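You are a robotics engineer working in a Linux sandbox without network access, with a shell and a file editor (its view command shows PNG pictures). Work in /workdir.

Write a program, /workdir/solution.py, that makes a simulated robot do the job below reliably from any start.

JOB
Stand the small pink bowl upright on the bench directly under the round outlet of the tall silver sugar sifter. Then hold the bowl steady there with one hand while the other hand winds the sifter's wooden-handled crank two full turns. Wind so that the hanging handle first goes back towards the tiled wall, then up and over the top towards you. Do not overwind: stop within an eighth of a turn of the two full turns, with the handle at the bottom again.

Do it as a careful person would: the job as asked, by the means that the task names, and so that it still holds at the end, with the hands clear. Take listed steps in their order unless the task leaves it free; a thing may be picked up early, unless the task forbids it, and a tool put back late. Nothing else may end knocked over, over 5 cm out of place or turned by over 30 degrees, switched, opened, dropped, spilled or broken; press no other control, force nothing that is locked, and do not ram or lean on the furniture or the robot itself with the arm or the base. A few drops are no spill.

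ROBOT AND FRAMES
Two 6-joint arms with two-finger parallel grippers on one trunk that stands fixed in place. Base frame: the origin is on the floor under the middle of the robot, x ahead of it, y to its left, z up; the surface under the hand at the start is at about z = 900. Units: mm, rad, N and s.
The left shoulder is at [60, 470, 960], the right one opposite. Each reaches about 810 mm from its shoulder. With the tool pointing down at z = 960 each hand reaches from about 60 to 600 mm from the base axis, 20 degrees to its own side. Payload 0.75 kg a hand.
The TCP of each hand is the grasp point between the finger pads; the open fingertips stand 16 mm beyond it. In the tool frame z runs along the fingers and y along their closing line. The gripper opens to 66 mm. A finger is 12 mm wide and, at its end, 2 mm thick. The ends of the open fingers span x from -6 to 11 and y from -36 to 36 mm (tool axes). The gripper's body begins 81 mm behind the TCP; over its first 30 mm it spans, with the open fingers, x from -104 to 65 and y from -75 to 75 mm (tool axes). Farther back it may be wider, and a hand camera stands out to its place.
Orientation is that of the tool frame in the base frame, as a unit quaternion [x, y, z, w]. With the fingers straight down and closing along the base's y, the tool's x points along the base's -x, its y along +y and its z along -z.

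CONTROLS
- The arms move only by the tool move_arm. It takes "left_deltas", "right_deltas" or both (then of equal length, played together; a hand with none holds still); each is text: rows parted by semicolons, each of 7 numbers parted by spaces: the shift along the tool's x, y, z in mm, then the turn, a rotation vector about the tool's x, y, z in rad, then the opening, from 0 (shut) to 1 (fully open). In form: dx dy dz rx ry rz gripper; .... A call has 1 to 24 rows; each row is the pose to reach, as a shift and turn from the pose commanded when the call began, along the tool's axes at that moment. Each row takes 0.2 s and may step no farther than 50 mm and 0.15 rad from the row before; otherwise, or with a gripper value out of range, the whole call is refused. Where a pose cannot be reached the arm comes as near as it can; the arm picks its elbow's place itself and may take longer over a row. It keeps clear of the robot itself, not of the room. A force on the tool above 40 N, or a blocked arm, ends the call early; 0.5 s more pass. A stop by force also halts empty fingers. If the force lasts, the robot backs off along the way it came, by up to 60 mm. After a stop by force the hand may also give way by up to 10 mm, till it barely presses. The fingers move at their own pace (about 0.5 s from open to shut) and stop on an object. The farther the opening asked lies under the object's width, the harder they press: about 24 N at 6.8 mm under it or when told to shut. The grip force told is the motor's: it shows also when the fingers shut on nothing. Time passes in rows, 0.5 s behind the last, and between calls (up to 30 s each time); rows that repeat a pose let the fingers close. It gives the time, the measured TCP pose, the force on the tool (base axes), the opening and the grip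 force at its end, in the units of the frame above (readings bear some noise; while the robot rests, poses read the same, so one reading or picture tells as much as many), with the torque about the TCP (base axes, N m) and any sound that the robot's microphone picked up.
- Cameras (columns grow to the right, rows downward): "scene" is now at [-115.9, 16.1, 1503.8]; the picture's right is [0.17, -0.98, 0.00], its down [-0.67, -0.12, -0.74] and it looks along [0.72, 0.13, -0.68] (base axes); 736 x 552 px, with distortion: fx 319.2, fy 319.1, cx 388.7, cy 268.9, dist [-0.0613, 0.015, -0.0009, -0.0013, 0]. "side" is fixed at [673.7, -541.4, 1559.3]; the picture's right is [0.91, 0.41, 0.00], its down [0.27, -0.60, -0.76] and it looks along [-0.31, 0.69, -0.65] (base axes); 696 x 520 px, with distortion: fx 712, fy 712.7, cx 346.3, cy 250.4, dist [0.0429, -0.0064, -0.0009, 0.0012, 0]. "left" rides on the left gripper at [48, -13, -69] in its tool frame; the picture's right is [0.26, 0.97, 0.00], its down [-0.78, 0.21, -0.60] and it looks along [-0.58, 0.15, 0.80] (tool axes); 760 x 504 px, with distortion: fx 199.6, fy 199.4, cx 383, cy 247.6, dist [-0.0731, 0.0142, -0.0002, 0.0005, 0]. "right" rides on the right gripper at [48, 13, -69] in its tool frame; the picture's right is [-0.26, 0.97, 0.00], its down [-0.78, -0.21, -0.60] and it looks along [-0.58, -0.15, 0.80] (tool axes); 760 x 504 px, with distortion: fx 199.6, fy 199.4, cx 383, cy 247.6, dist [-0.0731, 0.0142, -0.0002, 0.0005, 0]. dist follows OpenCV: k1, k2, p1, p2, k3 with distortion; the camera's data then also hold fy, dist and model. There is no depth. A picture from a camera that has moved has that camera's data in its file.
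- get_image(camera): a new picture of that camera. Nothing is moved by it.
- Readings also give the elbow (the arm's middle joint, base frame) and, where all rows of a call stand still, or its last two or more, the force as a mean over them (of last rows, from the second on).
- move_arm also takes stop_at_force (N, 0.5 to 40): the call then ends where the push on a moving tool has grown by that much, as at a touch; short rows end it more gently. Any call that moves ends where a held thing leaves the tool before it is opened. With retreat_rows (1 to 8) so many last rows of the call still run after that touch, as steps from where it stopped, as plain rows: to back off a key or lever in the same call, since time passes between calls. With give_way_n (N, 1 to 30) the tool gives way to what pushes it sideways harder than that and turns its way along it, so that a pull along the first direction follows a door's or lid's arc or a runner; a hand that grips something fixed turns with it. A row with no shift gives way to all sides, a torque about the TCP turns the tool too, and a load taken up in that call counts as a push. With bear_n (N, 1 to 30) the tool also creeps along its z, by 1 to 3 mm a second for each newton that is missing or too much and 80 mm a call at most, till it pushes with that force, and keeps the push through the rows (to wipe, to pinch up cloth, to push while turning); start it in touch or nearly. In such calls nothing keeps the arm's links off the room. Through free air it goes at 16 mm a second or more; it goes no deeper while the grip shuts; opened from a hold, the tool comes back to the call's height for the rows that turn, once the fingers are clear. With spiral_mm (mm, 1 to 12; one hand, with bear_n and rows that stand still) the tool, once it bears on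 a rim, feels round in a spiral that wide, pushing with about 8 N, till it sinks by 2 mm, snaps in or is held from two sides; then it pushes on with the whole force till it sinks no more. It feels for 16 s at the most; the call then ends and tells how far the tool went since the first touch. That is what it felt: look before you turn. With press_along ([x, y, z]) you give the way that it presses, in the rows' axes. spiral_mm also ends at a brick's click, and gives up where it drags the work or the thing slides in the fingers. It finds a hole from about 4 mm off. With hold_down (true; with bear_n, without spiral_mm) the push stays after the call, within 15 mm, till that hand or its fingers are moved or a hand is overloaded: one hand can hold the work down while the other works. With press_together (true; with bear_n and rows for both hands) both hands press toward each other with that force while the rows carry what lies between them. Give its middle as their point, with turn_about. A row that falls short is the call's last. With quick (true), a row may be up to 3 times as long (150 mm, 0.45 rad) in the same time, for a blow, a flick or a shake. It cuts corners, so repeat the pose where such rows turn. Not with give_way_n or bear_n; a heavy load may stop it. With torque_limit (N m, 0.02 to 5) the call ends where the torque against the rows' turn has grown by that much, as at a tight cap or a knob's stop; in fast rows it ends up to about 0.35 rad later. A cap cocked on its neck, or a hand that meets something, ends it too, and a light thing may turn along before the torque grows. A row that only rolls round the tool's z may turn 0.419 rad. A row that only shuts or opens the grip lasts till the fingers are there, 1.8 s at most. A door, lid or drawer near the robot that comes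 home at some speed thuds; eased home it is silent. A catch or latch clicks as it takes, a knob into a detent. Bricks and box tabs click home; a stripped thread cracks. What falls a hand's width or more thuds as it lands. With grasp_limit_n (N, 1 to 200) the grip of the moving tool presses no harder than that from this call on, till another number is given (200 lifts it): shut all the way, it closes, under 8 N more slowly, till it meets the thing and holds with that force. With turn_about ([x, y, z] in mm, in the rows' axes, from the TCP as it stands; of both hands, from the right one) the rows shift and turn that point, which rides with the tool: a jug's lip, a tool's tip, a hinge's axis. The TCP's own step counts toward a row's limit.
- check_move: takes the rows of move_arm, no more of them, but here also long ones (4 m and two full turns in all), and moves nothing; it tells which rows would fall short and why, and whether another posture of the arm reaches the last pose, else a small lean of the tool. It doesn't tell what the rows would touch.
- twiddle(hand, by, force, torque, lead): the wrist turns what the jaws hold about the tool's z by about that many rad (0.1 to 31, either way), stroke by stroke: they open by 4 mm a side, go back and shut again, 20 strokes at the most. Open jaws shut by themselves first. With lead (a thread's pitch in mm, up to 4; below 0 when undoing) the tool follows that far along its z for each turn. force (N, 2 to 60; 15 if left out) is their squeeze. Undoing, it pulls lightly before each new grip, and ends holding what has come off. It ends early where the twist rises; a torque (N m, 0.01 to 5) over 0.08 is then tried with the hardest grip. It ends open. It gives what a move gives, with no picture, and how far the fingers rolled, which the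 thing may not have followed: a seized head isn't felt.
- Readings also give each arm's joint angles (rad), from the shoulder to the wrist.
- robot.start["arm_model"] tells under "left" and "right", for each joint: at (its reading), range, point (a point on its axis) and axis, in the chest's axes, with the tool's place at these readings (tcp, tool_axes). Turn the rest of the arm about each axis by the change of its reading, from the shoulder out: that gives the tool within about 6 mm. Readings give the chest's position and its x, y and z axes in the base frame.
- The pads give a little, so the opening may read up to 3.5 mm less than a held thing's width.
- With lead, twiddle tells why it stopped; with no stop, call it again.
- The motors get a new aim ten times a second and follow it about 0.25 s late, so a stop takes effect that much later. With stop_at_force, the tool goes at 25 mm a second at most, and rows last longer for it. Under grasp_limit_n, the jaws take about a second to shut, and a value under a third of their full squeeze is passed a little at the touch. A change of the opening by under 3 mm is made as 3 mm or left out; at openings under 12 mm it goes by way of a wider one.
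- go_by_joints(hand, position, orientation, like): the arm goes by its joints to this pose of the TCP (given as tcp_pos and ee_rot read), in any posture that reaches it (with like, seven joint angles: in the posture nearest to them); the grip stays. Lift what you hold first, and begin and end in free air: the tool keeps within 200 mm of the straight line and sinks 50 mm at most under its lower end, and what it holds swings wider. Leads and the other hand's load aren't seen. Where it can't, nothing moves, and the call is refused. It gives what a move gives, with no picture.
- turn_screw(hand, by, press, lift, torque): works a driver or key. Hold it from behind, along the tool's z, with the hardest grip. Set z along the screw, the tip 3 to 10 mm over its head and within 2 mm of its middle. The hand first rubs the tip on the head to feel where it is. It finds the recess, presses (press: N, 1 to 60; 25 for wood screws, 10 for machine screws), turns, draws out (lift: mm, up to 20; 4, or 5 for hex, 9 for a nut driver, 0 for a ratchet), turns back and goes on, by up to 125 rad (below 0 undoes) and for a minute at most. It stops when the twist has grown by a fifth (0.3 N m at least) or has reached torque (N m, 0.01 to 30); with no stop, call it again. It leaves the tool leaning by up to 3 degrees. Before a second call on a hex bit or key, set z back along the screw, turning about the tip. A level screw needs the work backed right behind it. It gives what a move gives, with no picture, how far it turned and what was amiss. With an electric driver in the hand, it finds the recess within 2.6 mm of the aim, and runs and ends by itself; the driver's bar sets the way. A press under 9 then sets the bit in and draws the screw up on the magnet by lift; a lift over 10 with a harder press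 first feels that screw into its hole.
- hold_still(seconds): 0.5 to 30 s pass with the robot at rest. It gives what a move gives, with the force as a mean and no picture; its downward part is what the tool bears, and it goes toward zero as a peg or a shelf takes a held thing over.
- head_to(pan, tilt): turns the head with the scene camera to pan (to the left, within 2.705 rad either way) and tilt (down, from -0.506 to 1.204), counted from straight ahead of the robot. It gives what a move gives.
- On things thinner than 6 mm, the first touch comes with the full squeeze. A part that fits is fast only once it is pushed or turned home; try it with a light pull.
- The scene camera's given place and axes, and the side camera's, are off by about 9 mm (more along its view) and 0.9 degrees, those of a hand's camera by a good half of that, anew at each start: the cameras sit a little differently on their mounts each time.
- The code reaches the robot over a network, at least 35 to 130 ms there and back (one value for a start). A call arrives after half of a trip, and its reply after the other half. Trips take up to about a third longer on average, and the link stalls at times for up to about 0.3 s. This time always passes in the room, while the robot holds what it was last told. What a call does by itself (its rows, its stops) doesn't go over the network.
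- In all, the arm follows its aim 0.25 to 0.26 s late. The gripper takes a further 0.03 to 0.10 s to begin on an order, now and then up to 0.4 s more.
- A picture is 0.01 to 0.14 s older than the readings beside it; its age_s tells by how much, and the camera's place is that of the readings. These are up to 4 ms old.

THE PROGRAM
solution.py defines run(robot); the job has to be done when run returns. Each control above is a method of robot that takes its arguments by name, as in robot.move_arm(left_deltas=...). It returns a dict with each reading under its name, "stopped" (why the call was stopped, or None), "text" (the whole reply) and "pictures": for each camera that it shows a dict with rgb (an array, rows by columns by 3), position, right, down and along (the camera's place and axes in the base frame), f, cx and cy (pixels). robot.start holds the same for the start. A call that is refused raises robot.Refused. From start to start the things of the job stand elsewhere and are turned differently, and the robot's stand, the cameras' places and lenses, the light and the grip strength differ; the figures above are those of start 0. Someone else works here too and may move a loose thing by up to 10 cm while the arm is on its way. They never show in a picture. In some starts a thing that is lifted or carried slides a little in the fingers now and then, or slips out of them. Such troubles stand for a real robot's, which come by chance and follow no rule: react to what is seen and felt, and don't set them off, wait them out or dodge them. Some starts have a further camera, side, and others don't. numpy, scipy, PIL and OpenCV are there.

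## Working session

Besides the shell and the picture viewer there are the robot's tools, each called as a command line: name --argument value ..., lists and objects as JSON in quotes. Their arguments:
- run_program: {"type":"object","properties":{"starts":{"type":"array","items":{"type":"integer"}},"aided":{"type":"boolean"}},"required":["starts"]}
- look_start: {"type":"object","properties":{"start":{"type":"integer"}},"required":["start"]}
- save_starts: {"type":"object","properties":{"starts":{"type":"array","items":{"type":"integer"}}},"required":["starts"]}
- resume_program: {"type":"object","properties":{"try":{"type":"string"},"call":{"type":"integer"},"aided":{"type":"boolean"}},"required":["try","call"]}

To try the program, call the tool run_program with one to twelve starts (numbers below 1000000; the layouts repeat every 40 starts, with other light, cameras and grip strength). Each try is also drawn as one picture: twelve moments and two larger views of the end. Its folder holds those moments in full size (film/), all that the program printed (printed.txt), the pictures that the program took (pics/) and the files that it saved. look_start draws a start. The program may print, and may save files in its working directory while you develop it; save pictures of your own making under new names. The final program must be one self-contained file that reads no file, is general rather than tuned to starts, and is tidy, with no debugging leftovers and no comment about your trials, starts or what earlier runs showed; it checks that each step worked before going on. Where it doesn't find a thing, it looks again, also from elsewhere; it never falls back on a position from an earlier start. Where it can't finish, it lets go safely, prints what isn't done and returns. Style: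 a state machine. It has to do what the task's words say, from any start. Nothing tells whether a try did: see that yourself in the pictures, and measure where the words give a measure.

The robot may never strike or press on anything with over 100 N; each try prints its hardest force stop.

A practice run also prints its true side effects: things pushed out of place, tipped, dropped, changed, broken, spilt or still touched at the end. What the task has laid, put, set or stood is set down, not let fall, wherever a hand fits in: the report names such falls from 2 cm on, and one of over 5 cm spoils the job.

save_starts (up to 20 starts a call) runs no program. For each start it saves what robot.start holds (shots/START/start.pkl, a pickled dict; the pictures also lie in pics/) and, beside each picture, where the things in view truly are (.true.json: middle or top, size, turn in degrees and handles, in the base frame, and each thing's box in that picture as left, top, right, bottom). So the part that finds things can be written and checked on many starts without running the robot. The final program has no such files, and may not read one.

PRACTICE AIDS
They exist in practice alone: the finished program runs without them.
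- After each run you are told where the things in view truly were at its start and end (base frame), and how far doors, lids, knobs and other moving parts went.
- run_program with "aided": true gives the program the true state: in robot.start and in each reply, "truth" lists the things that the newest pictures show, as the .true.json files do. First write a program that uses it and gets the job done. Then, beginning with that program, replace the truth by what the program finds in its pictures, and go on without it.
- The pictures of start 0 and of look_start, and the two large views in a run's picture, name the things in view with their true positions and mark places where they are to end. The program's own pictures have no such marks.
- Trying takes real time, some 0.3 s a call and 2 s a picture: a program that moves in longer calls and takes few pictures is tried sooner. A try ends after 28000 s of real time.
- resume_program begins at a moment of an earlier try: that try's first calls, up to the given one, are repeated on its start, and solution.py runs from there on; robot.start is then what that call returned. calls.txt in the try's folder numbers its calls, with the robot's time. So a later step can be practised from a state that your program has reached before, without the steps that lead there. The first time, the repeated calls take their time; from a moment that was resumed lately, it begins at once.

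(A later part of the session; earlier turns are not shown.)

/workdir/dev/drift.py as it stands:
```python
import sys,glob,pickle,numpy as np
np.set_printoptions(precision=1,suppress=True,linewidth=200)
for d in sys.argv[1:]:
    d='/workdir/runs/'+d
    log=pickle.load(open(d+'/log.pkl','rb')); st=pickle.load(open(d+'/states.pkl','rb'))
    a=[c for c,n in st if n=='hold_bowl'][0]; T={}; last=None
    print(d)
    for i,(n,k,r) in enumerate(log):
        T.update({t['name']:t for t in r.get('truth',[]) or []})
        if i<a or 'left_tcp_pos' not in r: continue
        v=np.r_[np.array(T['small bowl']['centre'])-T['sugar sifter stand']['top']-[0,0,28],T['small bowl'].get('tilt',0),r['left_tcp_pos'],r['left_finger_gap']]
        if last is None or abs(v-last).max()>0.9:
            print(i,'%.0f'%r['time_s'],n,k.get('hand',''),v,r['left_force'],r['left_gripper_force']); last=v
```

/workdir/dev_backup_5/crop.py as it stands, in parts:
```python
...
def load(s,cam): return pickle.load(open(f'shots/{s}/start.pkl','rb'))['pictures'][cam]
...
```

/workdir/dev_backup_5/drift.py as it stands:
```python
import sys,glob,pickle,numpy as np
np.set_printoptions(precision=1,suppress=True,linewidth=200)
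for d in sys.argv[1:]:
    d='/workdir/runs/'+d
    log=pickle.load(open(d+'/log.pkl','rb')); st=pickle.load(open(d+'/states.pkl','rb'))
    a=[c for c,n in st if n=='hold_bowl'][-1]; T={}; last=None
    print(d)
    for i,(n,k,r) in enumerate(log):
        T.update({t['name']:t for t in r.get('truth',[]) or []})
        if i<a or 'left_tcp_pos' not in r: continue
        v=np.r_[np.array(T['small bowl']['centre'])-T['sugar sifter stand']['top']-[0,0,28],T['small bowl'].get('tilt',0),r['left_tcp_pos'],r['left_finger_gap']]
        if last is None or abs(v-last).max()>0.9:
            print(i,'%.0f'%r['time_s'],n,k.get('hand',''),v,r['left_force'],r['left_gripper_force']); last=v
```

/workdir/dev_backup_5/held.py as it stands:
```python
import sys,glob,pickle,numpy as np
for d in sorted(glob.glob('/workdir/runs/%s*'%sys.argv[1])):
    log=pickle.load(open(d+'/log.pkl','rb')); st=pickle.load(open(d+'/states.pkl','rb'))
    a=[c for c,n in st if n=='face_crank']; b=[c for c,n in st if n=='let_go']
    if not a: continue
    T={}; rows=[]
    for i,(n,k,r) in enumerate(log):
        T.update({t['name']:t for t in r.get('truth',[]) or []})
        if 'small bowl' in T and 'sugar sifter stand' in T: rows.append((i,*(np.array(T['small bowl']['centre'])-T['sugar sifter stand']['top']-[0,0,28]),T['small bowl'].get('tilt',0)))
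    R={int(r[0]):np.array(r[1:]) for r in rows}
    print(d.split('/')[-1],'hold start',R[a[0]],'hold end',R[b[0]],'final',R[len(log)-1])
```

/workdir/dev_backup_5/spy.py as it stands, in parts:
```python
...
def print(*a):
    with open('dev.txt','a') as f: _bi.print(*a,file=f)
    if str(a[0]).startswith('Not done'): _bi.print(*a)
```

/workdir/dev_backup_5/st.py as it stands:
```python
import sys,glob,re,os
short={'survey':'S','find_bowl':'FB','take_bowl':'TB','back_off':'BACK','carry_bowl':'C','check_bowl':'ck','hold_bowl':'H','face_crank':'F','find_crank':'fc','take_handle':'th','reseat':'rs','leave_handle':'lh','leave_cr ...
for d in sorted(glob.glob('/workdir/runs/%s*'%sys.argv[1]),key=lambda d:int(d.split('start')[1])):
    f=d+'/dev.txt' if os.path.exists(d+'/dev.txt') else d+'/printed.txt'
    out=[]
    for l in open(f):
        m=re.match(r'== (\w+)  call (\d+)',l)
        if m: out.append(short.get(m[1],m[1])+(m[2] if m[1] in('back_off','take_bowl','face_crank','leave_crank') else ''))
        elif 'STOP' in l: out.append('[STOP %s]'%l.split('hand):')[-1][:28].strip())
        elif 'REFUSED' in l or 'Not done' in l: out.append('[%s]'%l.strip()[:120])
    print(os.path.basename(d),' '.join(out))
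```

run_program --starts '[1003,1103,1113,1076,1048,1044,1111,1072,1027,1013]' --aided true

```text
start 1003: the program ran to its end; ended at 574 s after 401 calls; force stops 1, the hardest at 40 N; side effects: none; picture: runs/042_start1003/film.png
truly, at the start (base frame, mm): small bowl middle [605.0, 58.0, 928.0], turned 4.0 degrees; sugar sifter stand top [690.0, 70.0, 900.0], turned 180.0 degrees; sugar sifter crank middle [690.0, -15.0, 1033.0], turned to 0.0 degrees (shut 0.0, open 360.0); egg wash bowl middle [490.0, -150.0, 920.0], turned 180.0 degrees; plum pastry middle [469.0, 260.0, 915.0]; chilled pie in its tin middle [612.0, -150.0, 915.0], turned 180.0 degrees
truly, at the end (base frame, mm): small bowl middle [689.0, 76.0, 928.0], turned 6.0 degrees; sugar sifter stand top [690.0, 70.0, 900.0], turned 180.0 degrees; sugar sifter crank middle [698.0, -15.0, 1034.0], turned to 726.6 degrees (shut 0.0, open 360.0); dough ball middle [810.0, -330.0, 919.0]; glazing brush middle [785.0, -160.0, 906.0], turned -90.0 degrees; plum pastry middle [469.0, 260.0, 915.0]; chilled pie in its tin middle [612.0, -150.0, 915.0], turned 180.0 degrees; dough ball middle [810.0, -450.0, 920.0]; baking tray middle [840.0, -450.0, 908.0], turned -90.0 degrees; poppy seed mill crank middle [690.0, 395.0, 1033.0], turned to 0.0 degrees (shut 0.0, open 360.0); rolling pin middle [630.0, -450.0, 928.0], turned -90.0 degrees; egg wash bowl middle [490.0, -150.0, 920.0], turned 180.0 degrees; dough ball middle [810.0, -570.0, 919.0]; small steel bowl middle [690.0, 480.0, 930.0], turned 180.0 degrees; nozzle drawer middle [481.0, -350.0, 697.0], slid to 0.0 (shut 0.0, open 370.0)
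truly, parts that move: sugar sifter crank turns from 0 (shut) to 360 (open) degrees: 0 at the start, -3.1 to 726.6 on the way, 726.6 at the end; poppy seed mill crank turns from 0 (shut) to 360 (open) degrees: 0 at the start, 0 to 0 on the way, 0 at the end; nozzle drawer slides from 0 (shut) to 370 (open) mm: 0 at the start, 0 to 0 on the way, 0 at the end

start 1103: the program ran to its end; ended at 564 s after 393 calls; force stops 0; side effects: none; picture: runs/042_start1103/film.png
truly, at the start (base frame, mm): small bowl middle [552.0, 70.0, 928.0], turned 147.0 degrees; sugar sifter stand top [690.0, 70.0, 900.0], turned 180.0 degrees; sugar sifter crank middle [690.0, -15.0, 1033.0], turned to 0.0 degrees (shut 0.0, open 360.0); poppy seed tin lid middle [490.0, 620.0, 1010.0], turned -90.0 degrees; poppy seed tin middle [490.0, 620.0, 950.0], turned -90.0 degrees; bread roll middle [460.0, 900.0, 917.0]; egg wash bowl middle [490.0, -150.0, 920.0], turned 180.0 degrees; jam filler lever middle [658.0, 747.0, 1108.0], turned to -0.0 degrees (shut 0.0, open 45.0); chilled pie in its tin middle [612.0, -150.0, 915.0], turned 180.0 degrees
truly, at the end (base frame, mm): small bowl middle [700.0, 67.0, 928.0], turned 172.0 degrees; sugar sifter stand top [690.0, 70.0, 900.0], turned 180.0 degrees; sugar sifter crank middle [691.0, -15.0, 1033.0], turned to 720.5 degrees (shut 0.0, open 360.0); dough ball middle [810.0, -330.0, 919.0]; glazing brush middle [785.0, -160.0, 906.0], turned -90.0 degrees; plum pastry middle [469.0, 260.0, 915.0]; chilled pie in its tin middle [612.0, -150.0, 915.0], turned 180.0 degrees; dough ball middle [810.0, -450.0, 920.0]; baking tray middle [840.0, -450.0, 908.0], turned -90.0 degrees; rolling pin middle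 [630.0, -450.0, 928.0], turned -90.0 degrees; poppy seed mill crank middle [690.0, 395.0, 1033.0], turned to 0.0 degrees (shut 0.0, open 360.0); egg wash bowl middle [490.0, -150.0, 920.0], turned 180.0 degrees; dough ball middle [810.0, -570.0, 919.0]; small steel bowl middle [690.0, 480.0, 930.0], turned 180.0 degrees; nozzle drawer middle [481.0, -350.0, 697.0], slid to 0.0 (shut 0.0, open 370.0)
truly, parts that move: sugar sifter crank turns from 0 (shut) to 360 (open) degrees: 0 at the start, -2.7 to 720.5 on the way, 720.5 at the end; jam filler lever turns from 0 (shut) to 45 (open) degrees: -0 at the start, -0 to -0 on the way, -0 at the end; poppy seed mill crank turns from 0 (shut) to 360 (open) degrees: 0 at the start, 0 to 0 on the way, 0 at the end; nozzle drawer slides from 0 (shut) to 370 (open) mm: 0 at the start, 0 to 0 on the way, 0 at the end

start 1113: the program ran to its end; ended at 484 s after 374 calls; force stops 0; side effects: none; picture: runs/042_start1113/film.png
truly, at the start (base frame, mm): small bowl middle [580.0, 74.0, 928.0], turned -139.0 degrees; sugar sifter stand top [690.0, 70.0, 900.0], turned 180.0 degrees; sugar sifter crank middle [690.0, -15.0, 1033.0], turned to 0.0 degrees (shut 0.0, open 360.0); poppy seed tin lid middle [490.0, 620.0, 1010.0], turned -90.0 degrees; poppy seed tin middle [490.0, 620.0, 950.0], turned -90.0 degrees; egg wash bowl middle [490.0, -150.0, 920.0], turned 180.0 degrees; bread roll middle [460.0, 900.0, 917.0]; chilled pie in its tin middle [612.0, -150.0, 915.0], turned 180.0 degrees; jam filler lever middle [658.0, 747.0, 1108.0], turned to -0.0 degrees (shut 0.0, open 45.0)
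truly, at the end (base frame, mm): small bowl middle [689.0, 66.0, 928.0], turned -128.0 degrees; sugar sifter stand top [690.0, 70.0, 900.0], turned 180.0 degrees; sugar sifter crank middle [693.0, -15.0, 1033.0], turned to 722.4 degrees (shut 0.0, open 360.0); dough ball middle [810.0, -330.0, 919.0]; glazing brush middle [785.0, -160.0, 906.0], turned -90.0 degrees; chilled pie in its tin middle [612.0, -150.0, 915.0], turned 180.0 degrees; plum pastry middle [469.0, 260.0, 915.0]; dough ball middle [810.0, -450.0, 920.0]; baking tray middle [840.0, -450.0, 908.0], turned -90.0 degrees; rolling pin middle [630.0, -450.0, 928.0], turned -90.0 degrees; poppy seed mill crank middle [690.0, 395.0, 1033.0], turned to 0.0 degrees (shut 0.0, open 360.0); egg wash bowl middle [490.0, -150.0, 920.0], turned 180.0 degrees; dough ball middle [810.0, -570.0, 919.0]; small steel bowl middle [690.0, 480.0, 930.0], turned 180.0 degrees; nozzle drawer middle [481.0, -350.0, 697.0], slid to 0.0 (shut 0.0, open 370.0)
truly, parts that move: sugar sifter crank turns from 0 (shut) to 360 (open) degrees: 0 at the start, -3.6 to 722.4 on the way, 722.4 at the end; jam filler lever turns from 0 (shut) to 45 (open) degrees: -0 at the start, -0 to -0 on the way, -0 at the end; poppy seed mill crank turns from 0 (shut) to 360 (open) degrees: 0 at the start, 0 to 0 on the way, 0 at the end; nozzle drawer slides from 0 (shut) to 370 (open) mm: 0 at the start, 0 to 0 on the way, 0 at the end

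start 1076: the program ran to its end; ended at 271 s after 210 calls; force stops 0; side effects: none; picture: runs/042_start1076/film.png
truly, at the start (base frame, mm): small bowl middle [398.0, 13.0, 928.0], turned 59.0 degrees; sugar sifter stand top [640.0, 20.0, 900.0], turned 180.0 degrees; sugar sifter crank middle [640.0, -65.0, 1033.0], turned to 0.0 degrees (shut 0.0, open 360.0); egg wash bowl middle [440.0, -200.0, 920.0], turned 180.0 degrees; plum pastry middle [419.0, 210.0, 915.0]; chilled pie in its tin middle [562.0, -200.0, 915.0], turned 180.0 degrees
truly, at the end (base frame, mm): small bowl middle [637.0, 17.0, 928.0], turned 90.0 degrees; sugar sifter stand top [640.0, 20.0, 900.0], turned 180.0 degrees; sugar sifter crank middle [643.0, -65.0, 1033.0], turned to 722.3 degrees (shut 0.0, open 360.0); glazing brush middle [735.0, -210.0, 906.0], turned -90.0 degrees; dough ball middle [760.0, -380.0, 919.0]; plum pastry middle [419.0, 210.0, 915.0]; chilled pie in its tin middle [562.0, -200.0, 915.0], turned 180.0 degrees; dough ball middle [760.0, -500.0, 920.0]; baking tray middle [790.0, -500.0, 908.0], turned -90.0 degrees; rolling pin middle [580.0, -500.0, 928.0], turned -90.0 degrees; poppy seed mill crank middle [640.0, 345.0, 1033.0], turned to 0.0 degrees (shut 0.0, open 360.0); egg wash bowl middle [440.0, -200.0, 920.0], turned 180.0 degrees; dough ball middle [760.0, -620.0, 919.0]; small steel bowl middle [640.0, 430.0, 930.0], turned 180.0 degrees; nozzle drawer middle [431.0, -400.0, 697.0], slid to 0.0 (shut 0.0, open 370.0)
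truly, parts that move: sugar sifter crank turns from 0 (shut) to 360 (open) degrees: 0 at the start, 0 to 722.3 on the way, 722.3 at the end; poppy seed mill crank turns from 0 (shut) to 360 (open) degrees: 0 at the start, 0 to 0 on the way, 0 at the end; nozzle drawer slides from 0 (shut) to 370 (open) mm: 0 at the start, 0 to 0 on the way, 0 at the end

start 1048: the program ran to its end; ended at 302 s after 240 calls; force stops 0; side effects: none; picture: runs/042_start1048/film.png
truly, at the start (base frame, mm): small bowl middle [380.0, 189.0, 928.0], turned 65.0 degrees; sugar sifter stand top [640.0, 120.0, 900.0], turned 180.0 degrees; sugar sifter crank middle [640.0, 35.0, 1033.0], turned to 0.0 degrees (shut 0.0, open 360.0); egg wash bowl middle [440.0, -100.0, 920.0], turned 180.0 degrees; plum pastry middle [419.0, 310.0, 915.0]; chilled pie in its tin middle [562.0, -100.0, 915.0], turned 180.0 degrees; poppy seed mill crank middle [640.0, 445.0, 1033.0], turned to 0.0 degrees (shut 0.0, open 360.0)
truly, at the end (base frame, mm): small bowl middle [636.0, 119.0, 928.0], turned 95.0 degrees; sugar sifter stand top [640.0, 120.0, 900.0], turned 180.0 degrees; sugar sifter crank middle [639.0, 35.0, 1033.0], turned to 719.0 degrees (shut 0.0, open 360.0); glazing brush middle [735.0, -110.0, 906.0], turned -90.0 degrees; dough ball middle [760.0, -280.0, 919.0]; plum pastry middle [419.0, 310.0, 915.0]; chilled pie in its tin middle [562.0, -100.0, 915.0], turned 180.0 degrees; dough ball middle [760.0, -400.0, 920.0]; baking tray middle [790.0, -400.0, 908.0], turned -90.0 degrees; poppy seed mill crank middle [640.0, 445.0, 1033.0], turned to 0.0 degrees (shut 0.0, open 360.0); rolling pin middle [580.0, -400.0, 928.0], turned -90.0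 degrees; egg wash bowl middle [440.0, -100.0, 920.0], turned 180.0 degrees; dough ball middle [760.0, -520.0, 919.0]; small steel bowl middle [640.0, 530.0, 930.0], turned 180.0 degrees
truly, parts that move: sugar sifter crank turns from 0 (shut) to 360 (open) degrees: 0 at the start, -1.7 to 719 on the way, 719 at the end; poppy seed mill crank turns from 0 (shut) to 360 (open) degrees: 0 at the start, 0 to 0 on the way, 0 at the end; nozzle drawer slides from 0 (shut) to 370 (open) mm: 0 at the start, 0 to 0 on the way, 0 at the end

start 1044: the program ran to its end; ended at 278 s after 210 calls; force stops 1, the hardest at 40 N; side effects: none; picture: runs/042_start1044/film.png
truly, at the start (base frame, mm): small bowl middle [412.0, 85.0, 928.0], turned -26.0 degrees; sugar sifter stand top [590.0, 120.0, 900.0], turned 180.0 degrees; sugar sifter crank middle [590.0, 35.0, 1033.0], turned to 0.0 degrees (shut 0.0, open 360.0); egg wash bowl middle [390.0, -100.0, 920.0], turned 180.0 degrees; plum pastry middle [369.0, 310.0, 915.0]; chilled pie in its tin middle [512.0, -100.0, 915.0], turned 180.0 degrees; poppy seed mill crank middle [590.0, 445.0, 1033.0], turned to 0.0 degrees (shut 0.0, open 360.0)
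truly, at the end (base frame, mm): small bowl middle [594.0, 123.0, 928.0], turned -14.0 degrees; sugar sifter stand top [590.0, 120.0, 900.0], turned 180.0 degrees; sugar sifter crank middle [589.0, 35.0, 1033.0], turned to 719.5 degrees (shut 0.0, open 360.0); glazing brush middle [685.0, -110.0, 906.0], turned -90.0 degrees; dough ball middle [710.0, -280.0, 919.0]; chilled pie in its tin middle [512.0, -100.0, 915.0], turned 180.0 degrees; plum pastry middle [369.0, 310.0, 915.0]; dough ball middle [710.0, -400.0, 920.0]; poppy seed mill crank middle [590.0, 445.0, 1033.0], turned to 0.0 degrees (shut 0.0, open 360.0); baking tray middle [740.0, -400.0, 908.0], turned -90.0 degrees; rolling pin middle [530.0, -400.0, 928.0], turned -90.0 degrees; egg wash bowl middle [390.0, -100.0, 920.0], turned 180.0 degrees; small steel bowl middle [590.0, 530.0, 930.0], turned 180.0 degrees; dough ball middle [710.0, -520.0, 919.0]
truly, parts that move: sugar sifter crank turns from 0 (shut) to 360 (open) degrees: 0 at the start, 0 to 719.5 on the way, 719.5 at the end; poppy seed mill crank turns from 0 (shut) to 360 (open) degrees: 0 at the start, 0 to 0 on the way, 0 at the end; nozzle drawer slides from 0 (shut) to 370 (open) mm: 0 at the start, 0 to 0 on the way, 0 at the end

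start 1111: the program ran to its end; ended at 326 s after 259 calls; force stops 0; side effects: none; picture: runs/042_start1111/film.png
truly, at the start (base frame, mm): small bowl middle [551.0, -87.0, 928.0], turned -33.0 degrees; sugar sifter stand top [640.0, -130.0, 900.0], turned 180.0 degrees; sugar sifter crank middle [640.0, -215.0, 1033.0], turned to 0.0 degrees (shut 0.0, open 360.0); poppy seed tin lid middle [440.0, 420.0, 1010.0], turned -90.0 degrees; poppy seed tin middle [440.0, 420.0, 950.0], turned -90.0 degrees; jam filler lever middle [608.0, 547.0, 1108.0], turned to -0.0 degrees (shut 0.0, open 45.0); egg wash bowl middle [440.0, -350.0, 920.0], turned 180.0 degrees; bread roll middle [410.0, 700.0, 917.0]; chilled pie in its tin middle [562.0, -350.0, 915.0], turned 180.0 degrees; small steel bowl middle [640.0, 280.0, 930.0], turned 180.0 degrees; poppy seed mill crank middle [640.0, 195.0, 1033.0], turned to 0.0 degrees (shut 0.0, open 360.0); plum pastry middle [419.0, 60.0, 915.0]
truly, at the end (base frame, mm): small bowl middle [638.0, -128.0, 928.0], turned -54.0 degrees; sugar sifter stand top [640.0, -130.0, 900.0], turned 180.0 degrees; sugar sifter crank middle [651.0, -215.0, 1034.0], turned to 729.3 degrees (shut 0.0, open 360.0); glazing brush middle [735.0, -360.0, 906.0], turned -90.0 degrees; dough ball middle [760.0, -530.0, 919.0]; chilled pie in its tin middle [562.0, -350.0, 915.0], turned 180.0 degrees; egg wash bowl middle [440.0, -350.0, 920.0], turned 180.0 degrees; rolling pin middle [580.0, -650.0, 928.0], turned -90.0 degrees; dough ball middle [760.0, -650.0, 920.0]; baking tray middle [790.0, -650.0, 908.0], turned -90.0 degrees; plum pastry middle [419.0, 60.0, 915.0]; dough ball middle [760.0, -770.0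, 919.0]; nozzle drawer middle [431.0, -550.0, 697.0], slid to 0.0 (shut 0.0, open 370.0); poppy seed mill crank middle [640.0, 195.0, 1033.0], turned to 0.0 degrees (shut 0.0, open 360.0)
truly, parts that move: sugar sifter crank turns from 0 (shut) to 360 (open) degrees: 0 at the start, 0 to 729.3 on the way, 729.3 at the end; jam filler lever turns from 0 (shut) to 45 (open) degrees: -0 at the start, -0 to -0 on the way, -0 at the end; poppy seed mill crank turns from 0 (shut) to 360 (open) degrees: 0 at the start, 0 to 0 on the way, 0 at the end; nozzle drawer slides from 0 (shut) to 370 (open) mm: 0 at the start, 0 to 0 on the way, 0 at the end

start 1072: the program ran to its end; ended at 449 s after 337 calls; force stops 0; side effects: none; picture: runs/042_start1072/film.png
truly, at the start (base frame, mm): small bowl middle [525.0, 46.0, 928.0], turned -155.0 degrees; sugar sifter stand top [640.0, 120.0, 900.0], turned 180.0 degrees; sugar sifter crank middle [640.0, 35.0, 1033.0], turned to 0.0 degrees (shut 0.0, open 360.0); egg wash bowl middle [440.0, -100.0, 920.0], turned 180.0 degrees; plum pastry middle [419.0, 310.0, 915.0]; chilled pie in its tin middle [562.0, -100.0, 915.0], turned 180.0 degrees; poppy seed mill crank middle [640.0, 445.0, 1033.0], turned to 0.0 degrees (shut 0.0, open 360.0)
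truly, at the end (base frame, mm): small bowl middle [644.0, 120.0, 928.0], turned -131.0 degrees; sugar sifter stand top [640.0, 120.0, 900.0], turned 180.0 degrees; sugar sifter crank middle [638.0, 35.0, 1033.0], turned to 718.1 degrees (shut 0.0, open 360.0); glazing brush middle [735.0, -110.0, 906.0], turned -90.0 degrees; dough ball middle [760.0, -280.0, 919.0]; plum pastry middle [419.0, 310.0, 915.0]; chilled pie in its tin middle [562.0, -100.0, 915.0], turned 180.0 degrees; dough ball middle [760.0, -400.0, 920.0]; baking tray middle [790.0, -400.0, 908.0], turned -90.0 degrees; poppy seed mill crank middle [640.0, 445.0, 1033.0], turned to 0.0 degrees (shut 0.0, open 360.0); rolling pin middle [580.0, -400.0, 928.0], turned -90.0 degrees; egg wash bowl middle [440.0, -100.0, 920.0], turned 180.0 degrees; dough ball middle [760.0, -520.0, 919.0]; small steel bowl middle [640.0, 530.0, 930.0], turned 180.0 degrees
truly, parts that move: sugar sifter crank turns from 0 (shut) to 360 (open) degrees: 0 at the start, 0 to 718.1 on the way, 718.1 at the end; poppy seed mill crank turns from 0 (shut) to 360 (open) degrees: 0 at the start, 0 to 0 on the way, 0 at the end; nozzle drawer slides from 0 (shut) to 370 (open) mm: 0 at the start, 0 to 0 on the way, 0 at the end

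start 1027: the program ran to its end; ended at 327 s after 254 calls; force stops 0; side effects: none; picture: runs/042_start1027/film.png
truly, at the start (base frame, mm): small bowl middle [432.0, 100.0, 928.0], turned 107.0 degrees; sugar sifter stand top [640.0, 120.0, 900.0], turned -180.0 degrees; sugar sifter crank middle [640.0, 35.0, 1033.0], turned to 0.0 degrees (shut 0.0, open 360.0); egg wash bowl middle [440.0, -100.0, 920.0], turned 180.0 degrees; plum pastry middle [419.0, 310.0, 915.0]; chilled pie in its tin middle [562.0, -100.0, 915.0], turned 180.0 degrees
truly, at the end (base frame, mm): small bowl middle [642.0, 115.0, 928.0], turned 128.0 degrees; sugar sifter stand top [640.0, 120.0, 900.0], turned -180.0 degrees; sugar sifter crank middle [636.0, 35.0, 1033.0], turned to 716.2 degrees (shut 0.0, open 360.0); dough ball middle [760.0, -280.0, 919.0]; glazing brush middle [735.0, -110.0, 906.0], turned -90.0 degrees; plum pastry middle [419.0, 310.0, 915.0]; chilled pie in its tin middle [562.0, -100.0, 915.0], turned 180.0 degrees; dough ball middle [760.0, -400.0, 920.0]; baking tray middle [790.0, -400.0, 908.0], turned -90.0 degrees; poppy seed mill crank middle [640.0, 445.0, 1033.0], turned to 0.0 degrees (shut 0.0, open 360.0); rolling pin middle [580.0, -400.0, 928.0], turned -90.0 degrees; egg wash bowl middle [440.0, -100.0, 920.0], turned 180.0 degrees; dough ball middle [760.0, -520.0, 919.0]; small steel bowl middle [640.0, 530.0, 930.0], turned 180.0 degrees
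truly, parts that move: sugar sifter crank turns from 0 (shut) to 360 (open) degrees: 0 at the start, -0.8 to 716.2 on the way, 716.2 at the end; poppy seed mill crank turns from 0 (shut) to 360 (open) degrees: 0 at the start, 0 to 0 on the way, 0 at the end; nozzle drawer slides from 0 (shut) to 370 (open) mm: 0 at the start, 0 to 0 on the way, 0 at the end

start 1013: the program ran to its end; ended at 343 s after 273 calls; force stops 0; side effects: none; picture: runs/042_start1013/film.png
truly, at the start (base frame, mm): small bowl middle [479.0, 102.0, 928.0], turned -119.0 degrees; sugar sifter stand top [640.0, 120.0, 900.0], turned -180.0 degrees; sugar sifter crank middle [640.0, 35.0, 1033.0], turned to 0.0 degrees (shut 0.0, open 360.0); plum pastry middle [419.0, 310.0, 915.0]; egg wash bowl middle [440.0, -100.0, 920.0], turned 180.0 degrees; chilled pie in its tin middle [562.0, -100.0, 915.0], turned 180.0 degrees; poppy seed mill crank middle [640.0, 445.0, 1033.0], turned to 0.0 degrees (shut 0.0, open 360.0)
truly, at the end (base frame, mm): small bowl middle [639.0, 118.0, 928.0], turned -128.0 degrees; sugar sifter stand top [640.0, 120.0, 900.0], turned -180.0 degrees; sugar sifter crank middle [623.0, 35.0, 1036.0], turned to 705.0 degrees (shut 0.0, open 360.0); glazing brush middle [735.0, -110.0, 906.0], turned -90.0 degrees; chilled pie in its tin middle [562.0, -100.0, 915.0], turned 180.0 degrees; dough ball middle [760.0, -280.0, 919.0]; plum pastry middle [419.0, 310.0, 915.0]; poppy seed mill crank middle [640.0, 445.0, 1033.0], turned to 0.0 degrees (shut 0.0, open 360.0); rolling pin middle [580.0, -400.0, 928.0], turned -90.0 degrees; egg wash bowl middle [440.0, -100.0, 920.0], turned 180.0 degrees; dough ball middle [760.0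, -400.0, 920.0]; baking tray middle [790.0, -400.0, 908.0], turned -90.0 degrees; small steel bowl middle [640.0, 530.0, 930.0], turned 180.0 degrees; dough ball middle [760.0, -520.0, 919.0]; nozzle drawer middle [431.0, -300.0, 697.0], slid to 0.0 (shut 0.0, open 370.0)
truly, parts that move: sugar sifter crank turns from 0 (shut) to 360 (open) degrees: 0 at the start, -0.1 to 705 on the way, 705 at the end; poppy seed mill crank turns from 0 (shut) to 360 (open) degrees: 0 at the start, 0 to 0 on the way, 0 at the end; nozzle drawer slides from 0 (shut) to 370 (open) mm: 0 at the start, 0 to 0 on the way, 0 at the end
```

```bash
cd /workdir; python dev/misses.py 042; python dev/held.py 042; python dev/st.py 042 | sed 's/\[REFUSED[^]]*\]/R/g; s/\[STOP the force[^]]*\]/X/g'; grep "hold back" runs/042*/dev.txt; python dev/drift.py 042_start1103 | cut -c1-120 | awk 'NR%3==1'
```

```text
042_start1003 C true[-3.  0.] err[-1. -0.] t0 c0.63 g30 | H true[-3.  0.] err[-0. -1.] t0 c0.39 g5 END [ 1. -6.]
042_start1013 C true[-1. -2.] err[-1.  0.] t0 c0.60 g30 | H true[10. -6.] err[-0.  0.] t1 c0.30 g3 | H true[-1. -1.] err[-0. -1.] t0 c0.31 g3 END [1. 2.]
042_start1027 C true[ -3. -10.] err[-4.  4.] t0 c0.55 g30 | H true[ 0. -9.] err[-0. -1.] t1 c0.37 g8 | H true[-3.  2.] err[-1.  1.] t5 c0.38 g8 END [-2.  5.]
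042_start1044 C true[-2. -1.] err[-2. -1.] t0 c0.64 g30 | H true[-3. -2.] err[-1.  0.] t2 c0.40 g7 END [-4. -3.]
042_start1048 C true[-1. -7.] err[-1. -0.] t0 c0.56 g30 | H true[-7. -7.] err[-2.  1.] t3 c0.39 g4 | H true[-1. -3.] err[-0. -1.] t1 c0.37 g4 END [4. 1.]
042_start1072 C true[ 1. -9.] err[-0. -1.] t0 c0.58 g30 | H true[  2. -11.] err[-1. -1.] t0 c0.35 g6 | H true[-1.  1.] err[-1. -1.] t0 c0.34 g5 END [-4.  0.]
042_start1076 C true[-6. -6.] err[-0. -0.] t0 c0.70 g30 | H true[-9. -4.] err[ 0. -1.] t0 c0.44 g3 | H true[0. 0.] err[-2.  0.] t0 c0.39 g3 END [3. 3.]
042_start1103 C true[-3.  2.] err[-1.  1.] t0 c0.61 g30 | H true[-2.  1.] err[0. 0.] t1 c0.37 g6 END [-10.   3.]
042_start1111 C true[-1. -1.] err[-0.  2.] t0 c0.63 g66 | H true[10.  0.] err[0. 2.] t0 c0.54 g66 | H true[ 1. -2.] err[0. 3.] t1 c0.54 g66 END [ 2. -2.]
042_start1113 C true[-4. -5.] err[-2. -0.] t0 c0.64 g30 | H true[-1. -7.] err[-0.  0.] t1 c0.31 g4 | H true[ 0. -1.] err[-1.  0.] t1 c0.30 g4 END [1. 4.]
free 10 [-1.2  0.5] [1.  1.4] 5.522680508593631
pinched 17 [-0.5  0.1] [0.6 1.1] 2.607680962081059
042_start1003 hold start [3. 0. 0. 0.] hold end [-2.  6.  0.  0.] final [-1.  6.  0.  0.]
042_start1013 hold start [1. 1. 0. 0.] hold end [-2. -2.  0.  0.] final [-1. -2.  0.  0.]
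042_start1027 hold start [ 3. -2.  2.  5.] hold end [ 0. -5.  1.  4.] final [ 2. -5.  0.  0.]
042_start1044 hold start [3. 2. 1. 2.] hold end [4. 3. 0. 0.] final [4. 3. 0. 0.]
042_start1048 hold start [1. 3. 0. 1.] hold end [-4. -2.  0.  0.] final [-4. -1.  0.  0.]
042_start1072 hold start [ 1. -1.  0.  0.] hold end [3. 0. 0. 0.] final [4. 0. 0. 0.]
042_start1076 hold start [0. 0. 0. 0.] hold end [-3. -4.  0.  0.] final [-3. -3.  0.  0.]
042_start1103 hold start [ 2. -1.  0.  1.] hold end [10. -3.  0.  0.] final [10. -3.  0.  0.]
042_start1111 hold start [-2.  4.  1.  3.] hold end [-3.  4.  0.  1.] final [-2.  2.  0.  0.]
042_start1113 hold start [0. 1. 0. 1.] hold end [-1. -4.  0.  0.] final [-1. -4.  0.  0.]
042_start1003 S FB TB20 C X ck H F54 fc th lh81 fc th lh100 fc HUB HUB HUB HUB lh165 fc th lh185 fc th rs lh220 fc th rs lh247 fc HUB HUB HUB HUB lh312 fc R th lh331 fc th rs lh363 fc th rs lh389 fc END
042_start1013 S FB TB21 TB27 C ck TB47 C ck H F83 fc th lh130 fc th lh192 fc th lh214 fc th rs lh242 fc th rs lh262 fc END
042_start1027 S FB TB22 C ck TB41 C ck H F76 fc th lh109 fc th lh142 fc th rs lh208 fc th lh243 fc END
042_start1044 S FB TB22 C ck TB40 C ck H F74 fc th X lh111 fc th lh163 fc th lh199 fc END
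042_start1048 S FB TB20 C ck TB39 C ck H F67 fc th lh94 fc th lh131 fc th lh193 fc th lh229 fc END
042_start1072 S FB TB22 C ck TB44 C ck H F82 fc th lh116 fc th lh152 fc th [STOP the held thing left the too] lh180 fc th rs lh200 fc th rs [STOP the held thing left the too] lh219 fc th lh260 fc th lh289 fc th rs lh309 fc th lh326 fc END
042_start1076 S FB TB20 C ck TB38 C ck H F67 fc th lh103 fc th lh156 fc th rs lh199 fc END
042_start1103 S FB TB17 C ck H F46 fc th lh73 fc th lh92 fc HUB HUB HUB HUB HUB lh174 fc th rs lh199 fc th rs lh244 fc HUB HUB HUB HUB HUB lh323 fc th lh345 fc th lh382 fc END
042_start1111 S FB TB24 C ck TB42 C ck H change_hands rest_on_bowl F119 fc th lh150 fc th rs lh207 fc th rs lh249 fc END
042_start1113 S FB TB17 C ck H F42 fc th lh69 fc th lh88 fc th lh102 fc HUB HUB HUB HUB lh169 fc R th lh188 fc th lh227 fc th lh241 fc HUB HUB HUB HUB lh306 fc R th lh325 fc th lh361 fc END
runs/042_start1003/dev.txt:   hold back 8 gap 4.6 call 53
runs/042_start1013/dev.txt:   hold back 8 gap 7.7 call 70
runs/042_start1013/dev.txt:   hold back 12 gap 6.6 call 76
runs/042_start1013/dev.txt:   hold back 15 gap 3.3 call 79
runs/042_start1027/dev.txt:   hold back 8 gap 8.9 call 64
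runs/042_start1027/dev.txt:   hold back 12 gap 7.7 call 68
runs/042_start1027/dev.txt:   hold back 15 gap 7.9 call 71
runs/042_start1044/dev.txt:   hold back 8 gap 7.0 call 64
runs/042_start1044/dev.txt:   hold back 12 gap 7.8 call 69
runs/042_start1044/dev.txt:   hold back 15 gap 6.6 call 73
runs/042_start1048/dev.txt:   hold back 8 gap 4.2 call 62
runs/042_start1072/dev.txt:   hold back 8 gap 6.4 call 72
runs/042_start1072/dev.txt:   hold back 12 gap 6.2 call 75
runs/042_start1072/dev.txt:   hold back 15 gap 5.7 call 77
runs/042_start1076/dev.txt:   hold back 8 gap 8.4 call 57
runs/042_start1076/dev.txt:   hold back 12 gap 3.4 call 63
runs/042_start1103/dev.txt:   hold back 8 gap 9.9 call 39
runs/042_start1103/dev.txt:   hold back 12 gap 7.1 call 43
runs/042_start1103/dev.txt:   hold back 15 gap 6.4 call 45
runs/042_start1111/dev.txt:   hold back 8 gap 8.7 call 68
runs/042_start1111/dev.txt:   hold back 12 gap 3.5 call 72
runs/042_start1113/dev.txt:   hold back 8 gap 3.5 call 38
/workdir/runs/042_start1103
39 62 move_arm  [  3.    0.    1.    4.  703.7 113.5 951.3   9.9] [-15.5, 9.0, 1.8] 17.1
42 65 move_arm  [  3.   -2.    0.    0.  699.8 114.2 955.9  29.9] [30.6, -20.3, -0.7] 0.0
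45 71 move_arm  [  2.   -1.    0.    1.  699.5 115.9 957.9   6.4] [-7.4, 4.1, -2.0] 15.8
68 100 go_by_joints right [  3.    0.    0.    0.  699.4 116.  958.3   6.2] [-4.7, 2.5, 0.2] 15.5
165 240 move_arm  [  3.    0.    0.    1.  699.9 116.7 959.    6. ] [0.1, 1.2, 0.5] 14.2
202 291 go_by_joints right [  3.    0.    0.    0.  700.  117.  959.3   6.2] [17.8, -11.3, -2.0] 9.9
273 388 go_by_joints right [  3.    0.    0.    0.  699.8 116.8 960.2   6. ] [15.6, -10.1, -1.1] 9.6
315 455 go_by_joints right [  8.   -3.    0.    0.  699.9 116.1 960.4   4.8] [16.3, -11.6, -0.9] 8.3
375 538 go_by_joints right [  9.   -3.    0.    0.  699.8 116.2 961.3   4.6] [16.1, -10.0, -0.8] 7.6
390 559 move_arm  [ 10.   -3.    0.    0.  654.6 133.7 996.4  29.7] [24.2, -15.4, 0.8] 0.0
```

```bash
cd /workdir && cat > dev/creep.py <<'E'
import sys,glob,pickle,numpy as np
np.set_printoptions(precision=1,suppress=True,linewidth=220)
for run in sys.argv[1:]:
  D=[]
  for d in sorted(glob.glob('/workdir/runs/%s*'%run)):
    log=pickle.load(open(d+'/log.pkl','rb')); st=pickle.load(open(d+'/states.pkl','rb'))
    a=[c for c,n in st if n=='face_crank']; w=[c for c,n in st if n=='wind']; b=[c for c,n in st if n=='let_go']
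    if not w: continue
    T={}; R={}; now={}
    for i,(n,k,r) in enumerate(log):
        T.update({t['name']:t for t in r.get('truth',[]) or []}); now.update(r)
        if 'small bowl' in T: R[i]=np.r_[T['small bowl']['centre'][:2],now['left_tcp_pos'],now['left_finger_gap'],1000*np.array(now['left_joint angles'])[[0,1,3,4,5,6]]]
    x=R[w[0]]-R[a[0]]; y=R[b[0]]-R[w[0]]
    jump=max(np.linalg.norm(R[i+1][:2]-R[i][:2]) for i in range(w[0],b[0]))
    D.append(np.linalg.norm(y[:2]))
    print(d.split('/')[-1],'before: bowl',x[:2],'tcp',x[2:5],'| winding: bowl',y[:2],'tcp',y[2:5],'gap %.1f %+.1f jump %.0f'%(R[w[0]][5],y[5],jump),'q',(x+y)[6:],'way',st[(a[0],'face_crank')]['left']['way'])
  print(run,'mean %.1f max %.1f'%(np.mean(D),max(D)))
E
python dev/creep.py 042 039; python dev/creep.py 036 040 041 | grep mean
```

```text
042_start1003 before: bowl [0. 2.] tcp [0.4 1.  0.2] | winding: bowl [-5.  4.] tcp [1.7 0.3 0.8] gap 4.6 -1.1 jump 1 q [ -2.   2.  -2. -14. -10.  15.] way [-1.  1. -1.  1.  1. -1.]
042_start1013 before: bowl [-2. -2.] tcp [-1.  -2.2  0.1] | winding: bowl [-1. -1.] tcp [-1.  -0.8  0.3] gap 3.3 +0.0 jump 1 q [ 7. -2.  2.  0. -2.  0.] way [ 1. -1.  1. -1. -1.  1.]
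042_start1027 before: bowl [-1. -1.] tcp [-0.1 -0.1 -0.3] | winding: bowl [-2. -2.] tcp [-1.3 -1.8 -0.4] gap 7.7 -0.3 jump 1 q [ 4.  0.  1.  0. -1.  2.] way [ 1.   0.5  1.  -1.  -1.   1. ]
042_start1044 before: bowl [0. 0.] tcp [0.2 0.  0.1] | winding: bowl [1. 1.] tcp [0.5 0.  0.7] gap 6.6 -0.3 jump 2 q [ 0.  0.  0. -5. -5.  5.] way [-1.  1. -1.  1.  1. -1.]
042_start1048 before: bowl [-2. -1.] tcp [-0.9 -1.4 -0.3] | winding: bowl [-3. -4.] tcp [-2.4 -3.   0. ] gap 3.8 +0.0 jump 1 q [ 8. -2.  2.  0.  3.  0.] way [ 1.   0.5  1.  -1.  -1.   1. ]
042_start1072 before: bowl [0. 0.] tcp [ 0.1  0.2 -0.1] | winding: bowl [2. 1.] tcp [0.7 1.  0.5] gap 5.1 -1.0 jump 1 q [-2. -2.  5. -3. -7.  4.] way [-1.   0.5  1.  -1.  -1.   1. ]
042_start1076 before: bowl [-1. -2.] tcp [-1.7 -1.8  0.3] | winding: bowl [-2. -2.] tcp [-1.3 -2.   0.5] gap 3.4 +0.0 jump 1 q [ 7. -1.  2. -2.  0.  2.] way [ 1. -1.  1. -1. -1.  1.]
042_start1103 before: bowl [0. 1.] tcp [-0.1  0.1  0.3] | winding: bowl [ 8. -3.] tcp [0.6 0.1 3.2] gap 6.4 -1.8 jump 4 q [-1. -5.  2. -3. -5.  4.] way [-1. -1.  1. -1. -1.  1.]
042_start1111 before: bowl [0. 0.] tcp [-0.1 -0.2  0. ] | winding: bowl [-1.  0.] tcp [-0.2 -0.5  0.1] gap 30.2 +0.0 jump 1 q [ 1.  3. -7. -2.  2.  2.] way [-1.   0.2  0.2  1.   1.  -1. ]
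042_start1113 before: bowl [ 0. -2.] tcp [-0.5 -1.5 -0.2] | winding: bowl [-1. -3.] tcp [-0.6 -2.6  0.2] gap 3.5 +0.0 jump 1 q [ 5.  5. -9. -2.  1.  5.] way [ 1.  1. -1. -1.  1.  1.]
042 mean 3.5 max 8.5
039_start1003 before: bowl [0. 2.] tcp [0.5 1.2 0.5] | winding: bowl [-1.  2.] tcp [0.5 1.4 1.7] gap 3.4 +0.0 jump 1 q [-4. -5.  3.  0.  0.  0.] way [-1. -1.  1. -1. -1. -1.]
039_start1008 before: bowl [0. 1.] tcp [ 0.7  1.3 -0.5] | winding: bowl [2. 0.] tcp [0.7 0.4 1.2] gap 5.1 -0.7 jump 1 q [-3.  0.  0.  5.  0. -2.] way [ 1.  1.  1. -1. -1.  1.]
039_start1013 before: bowl [0. 0.] tcp [ 0.   0.3 -0.1] | winding: bowl [ 0. -1.] tcp [ 0.3 -0.6 -0.3] gap 8.8 +0.0 jump 1 q [ 0.  1. -5.  5.  3. -4.] way [-1.  1.  1. -1. -1.  1.]
039_start1020 before: bowl [ 0. -1.] tcp [-0.2 -0.5  0.1] | winding: bowl [-1. -2.] tcp [-0.3 -1.   0.3] gap 7.9 -0.4 jump 1 q [ 2. -2.  3. -3. -9.  6.] way [ 1.   0.5  1.  -1.  -1.   1. ]
039_start1023 before: bowl [0. 0.] tcp [0.  0.3 0. ] | winding: bowl [0. 0.] tcp [ 0.1 -0.5  0.5] gap 7.1 -0.3 jump 1 q [ 1.  0.  0. -2.  0.  0.] way [ 0.  1.  1. -1. -1.  1.]
039_start1026 before: bowl [0. 0.] tcp [0. 0. 0.] | winding: bowl [ 0. -1.] tcp [-0.3 -0.6  0.3] gap 9.8 -0.4 jump 1 q [ 2.  0.  0. -2.  0.  4.] way [-1.  1.  1. -1. -1.  1.]
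039_start1027 before: bowl [1. 1.] tcp [0.1 0.7 0.7] | winding: bowl [5. 0.] tcp [1.1 1.5 2.5] gap 8.6 -1.2 jump 1 q [-5. -7.  2. -2.  0. -1.] way [-1. -1.  1.  1. -1. -1.]
039_start1032 before: bowl [-1.  0.] tcp [-0.8 -0.4 -0.1] | winding: bowl [-1. -1.] tcp [-0.6 -1.1  1.5] gap 3.3 +0.0 jump 1 q [ 4. -5.  6. -1. -2.  2.] way [ 1. -1.  1. -1. -1.  1.]
039_start1033 before: bowl [0. 1.] tcp [0.3 0.2 0. ] | winding: bowl [0. 0.] tcp [0.1 0.  0.5] gap 4.3 -0.5 jump 1 q [ 0.  0. -1. -4.  2.  2.] way [-1.  1.  1. -1. -1.  1.]
039_start1043 before: bowl [0. 1.] tcp [0.  0.9 0.1] | winding: bowl [1. 2.] tcp [0.7 1.8 0.7] gap 3.6 +0.0 jump 1 q [-4. -5.  3. -1.  5.  0.] way [-1. -1.  1.  1. -1. -1.]
039_start1060 before: bowl [0. 0.] tcp [-0.1 -0.5  0.2] | winding: bowl [0. 1.] tcp [0.3 0.4 0.9] gap 3.6 -0.2 jump 1 q [ 0.  0. -2.  0.  1. -4.] way [-1.  1.  1. -1. -1.  1.]
039_start1063 before: bowl [0. 0.] tcp [-0.1 -0.1  0. ] | winding: bowl [ 0. -1.] tcp [ 0.  -0.4  1.1] gap 8.8 -0.4 jump 1 q [ 2. -1. -2. -2.  0.  2.] way [ 1.  1. -1. -1.  1.  1.]
039 mean 1.6 max 5.0
036 mean 1.0 max 2.2
040 mean 2.6 max 11.7
041 mean 2.7 max 5.8
```

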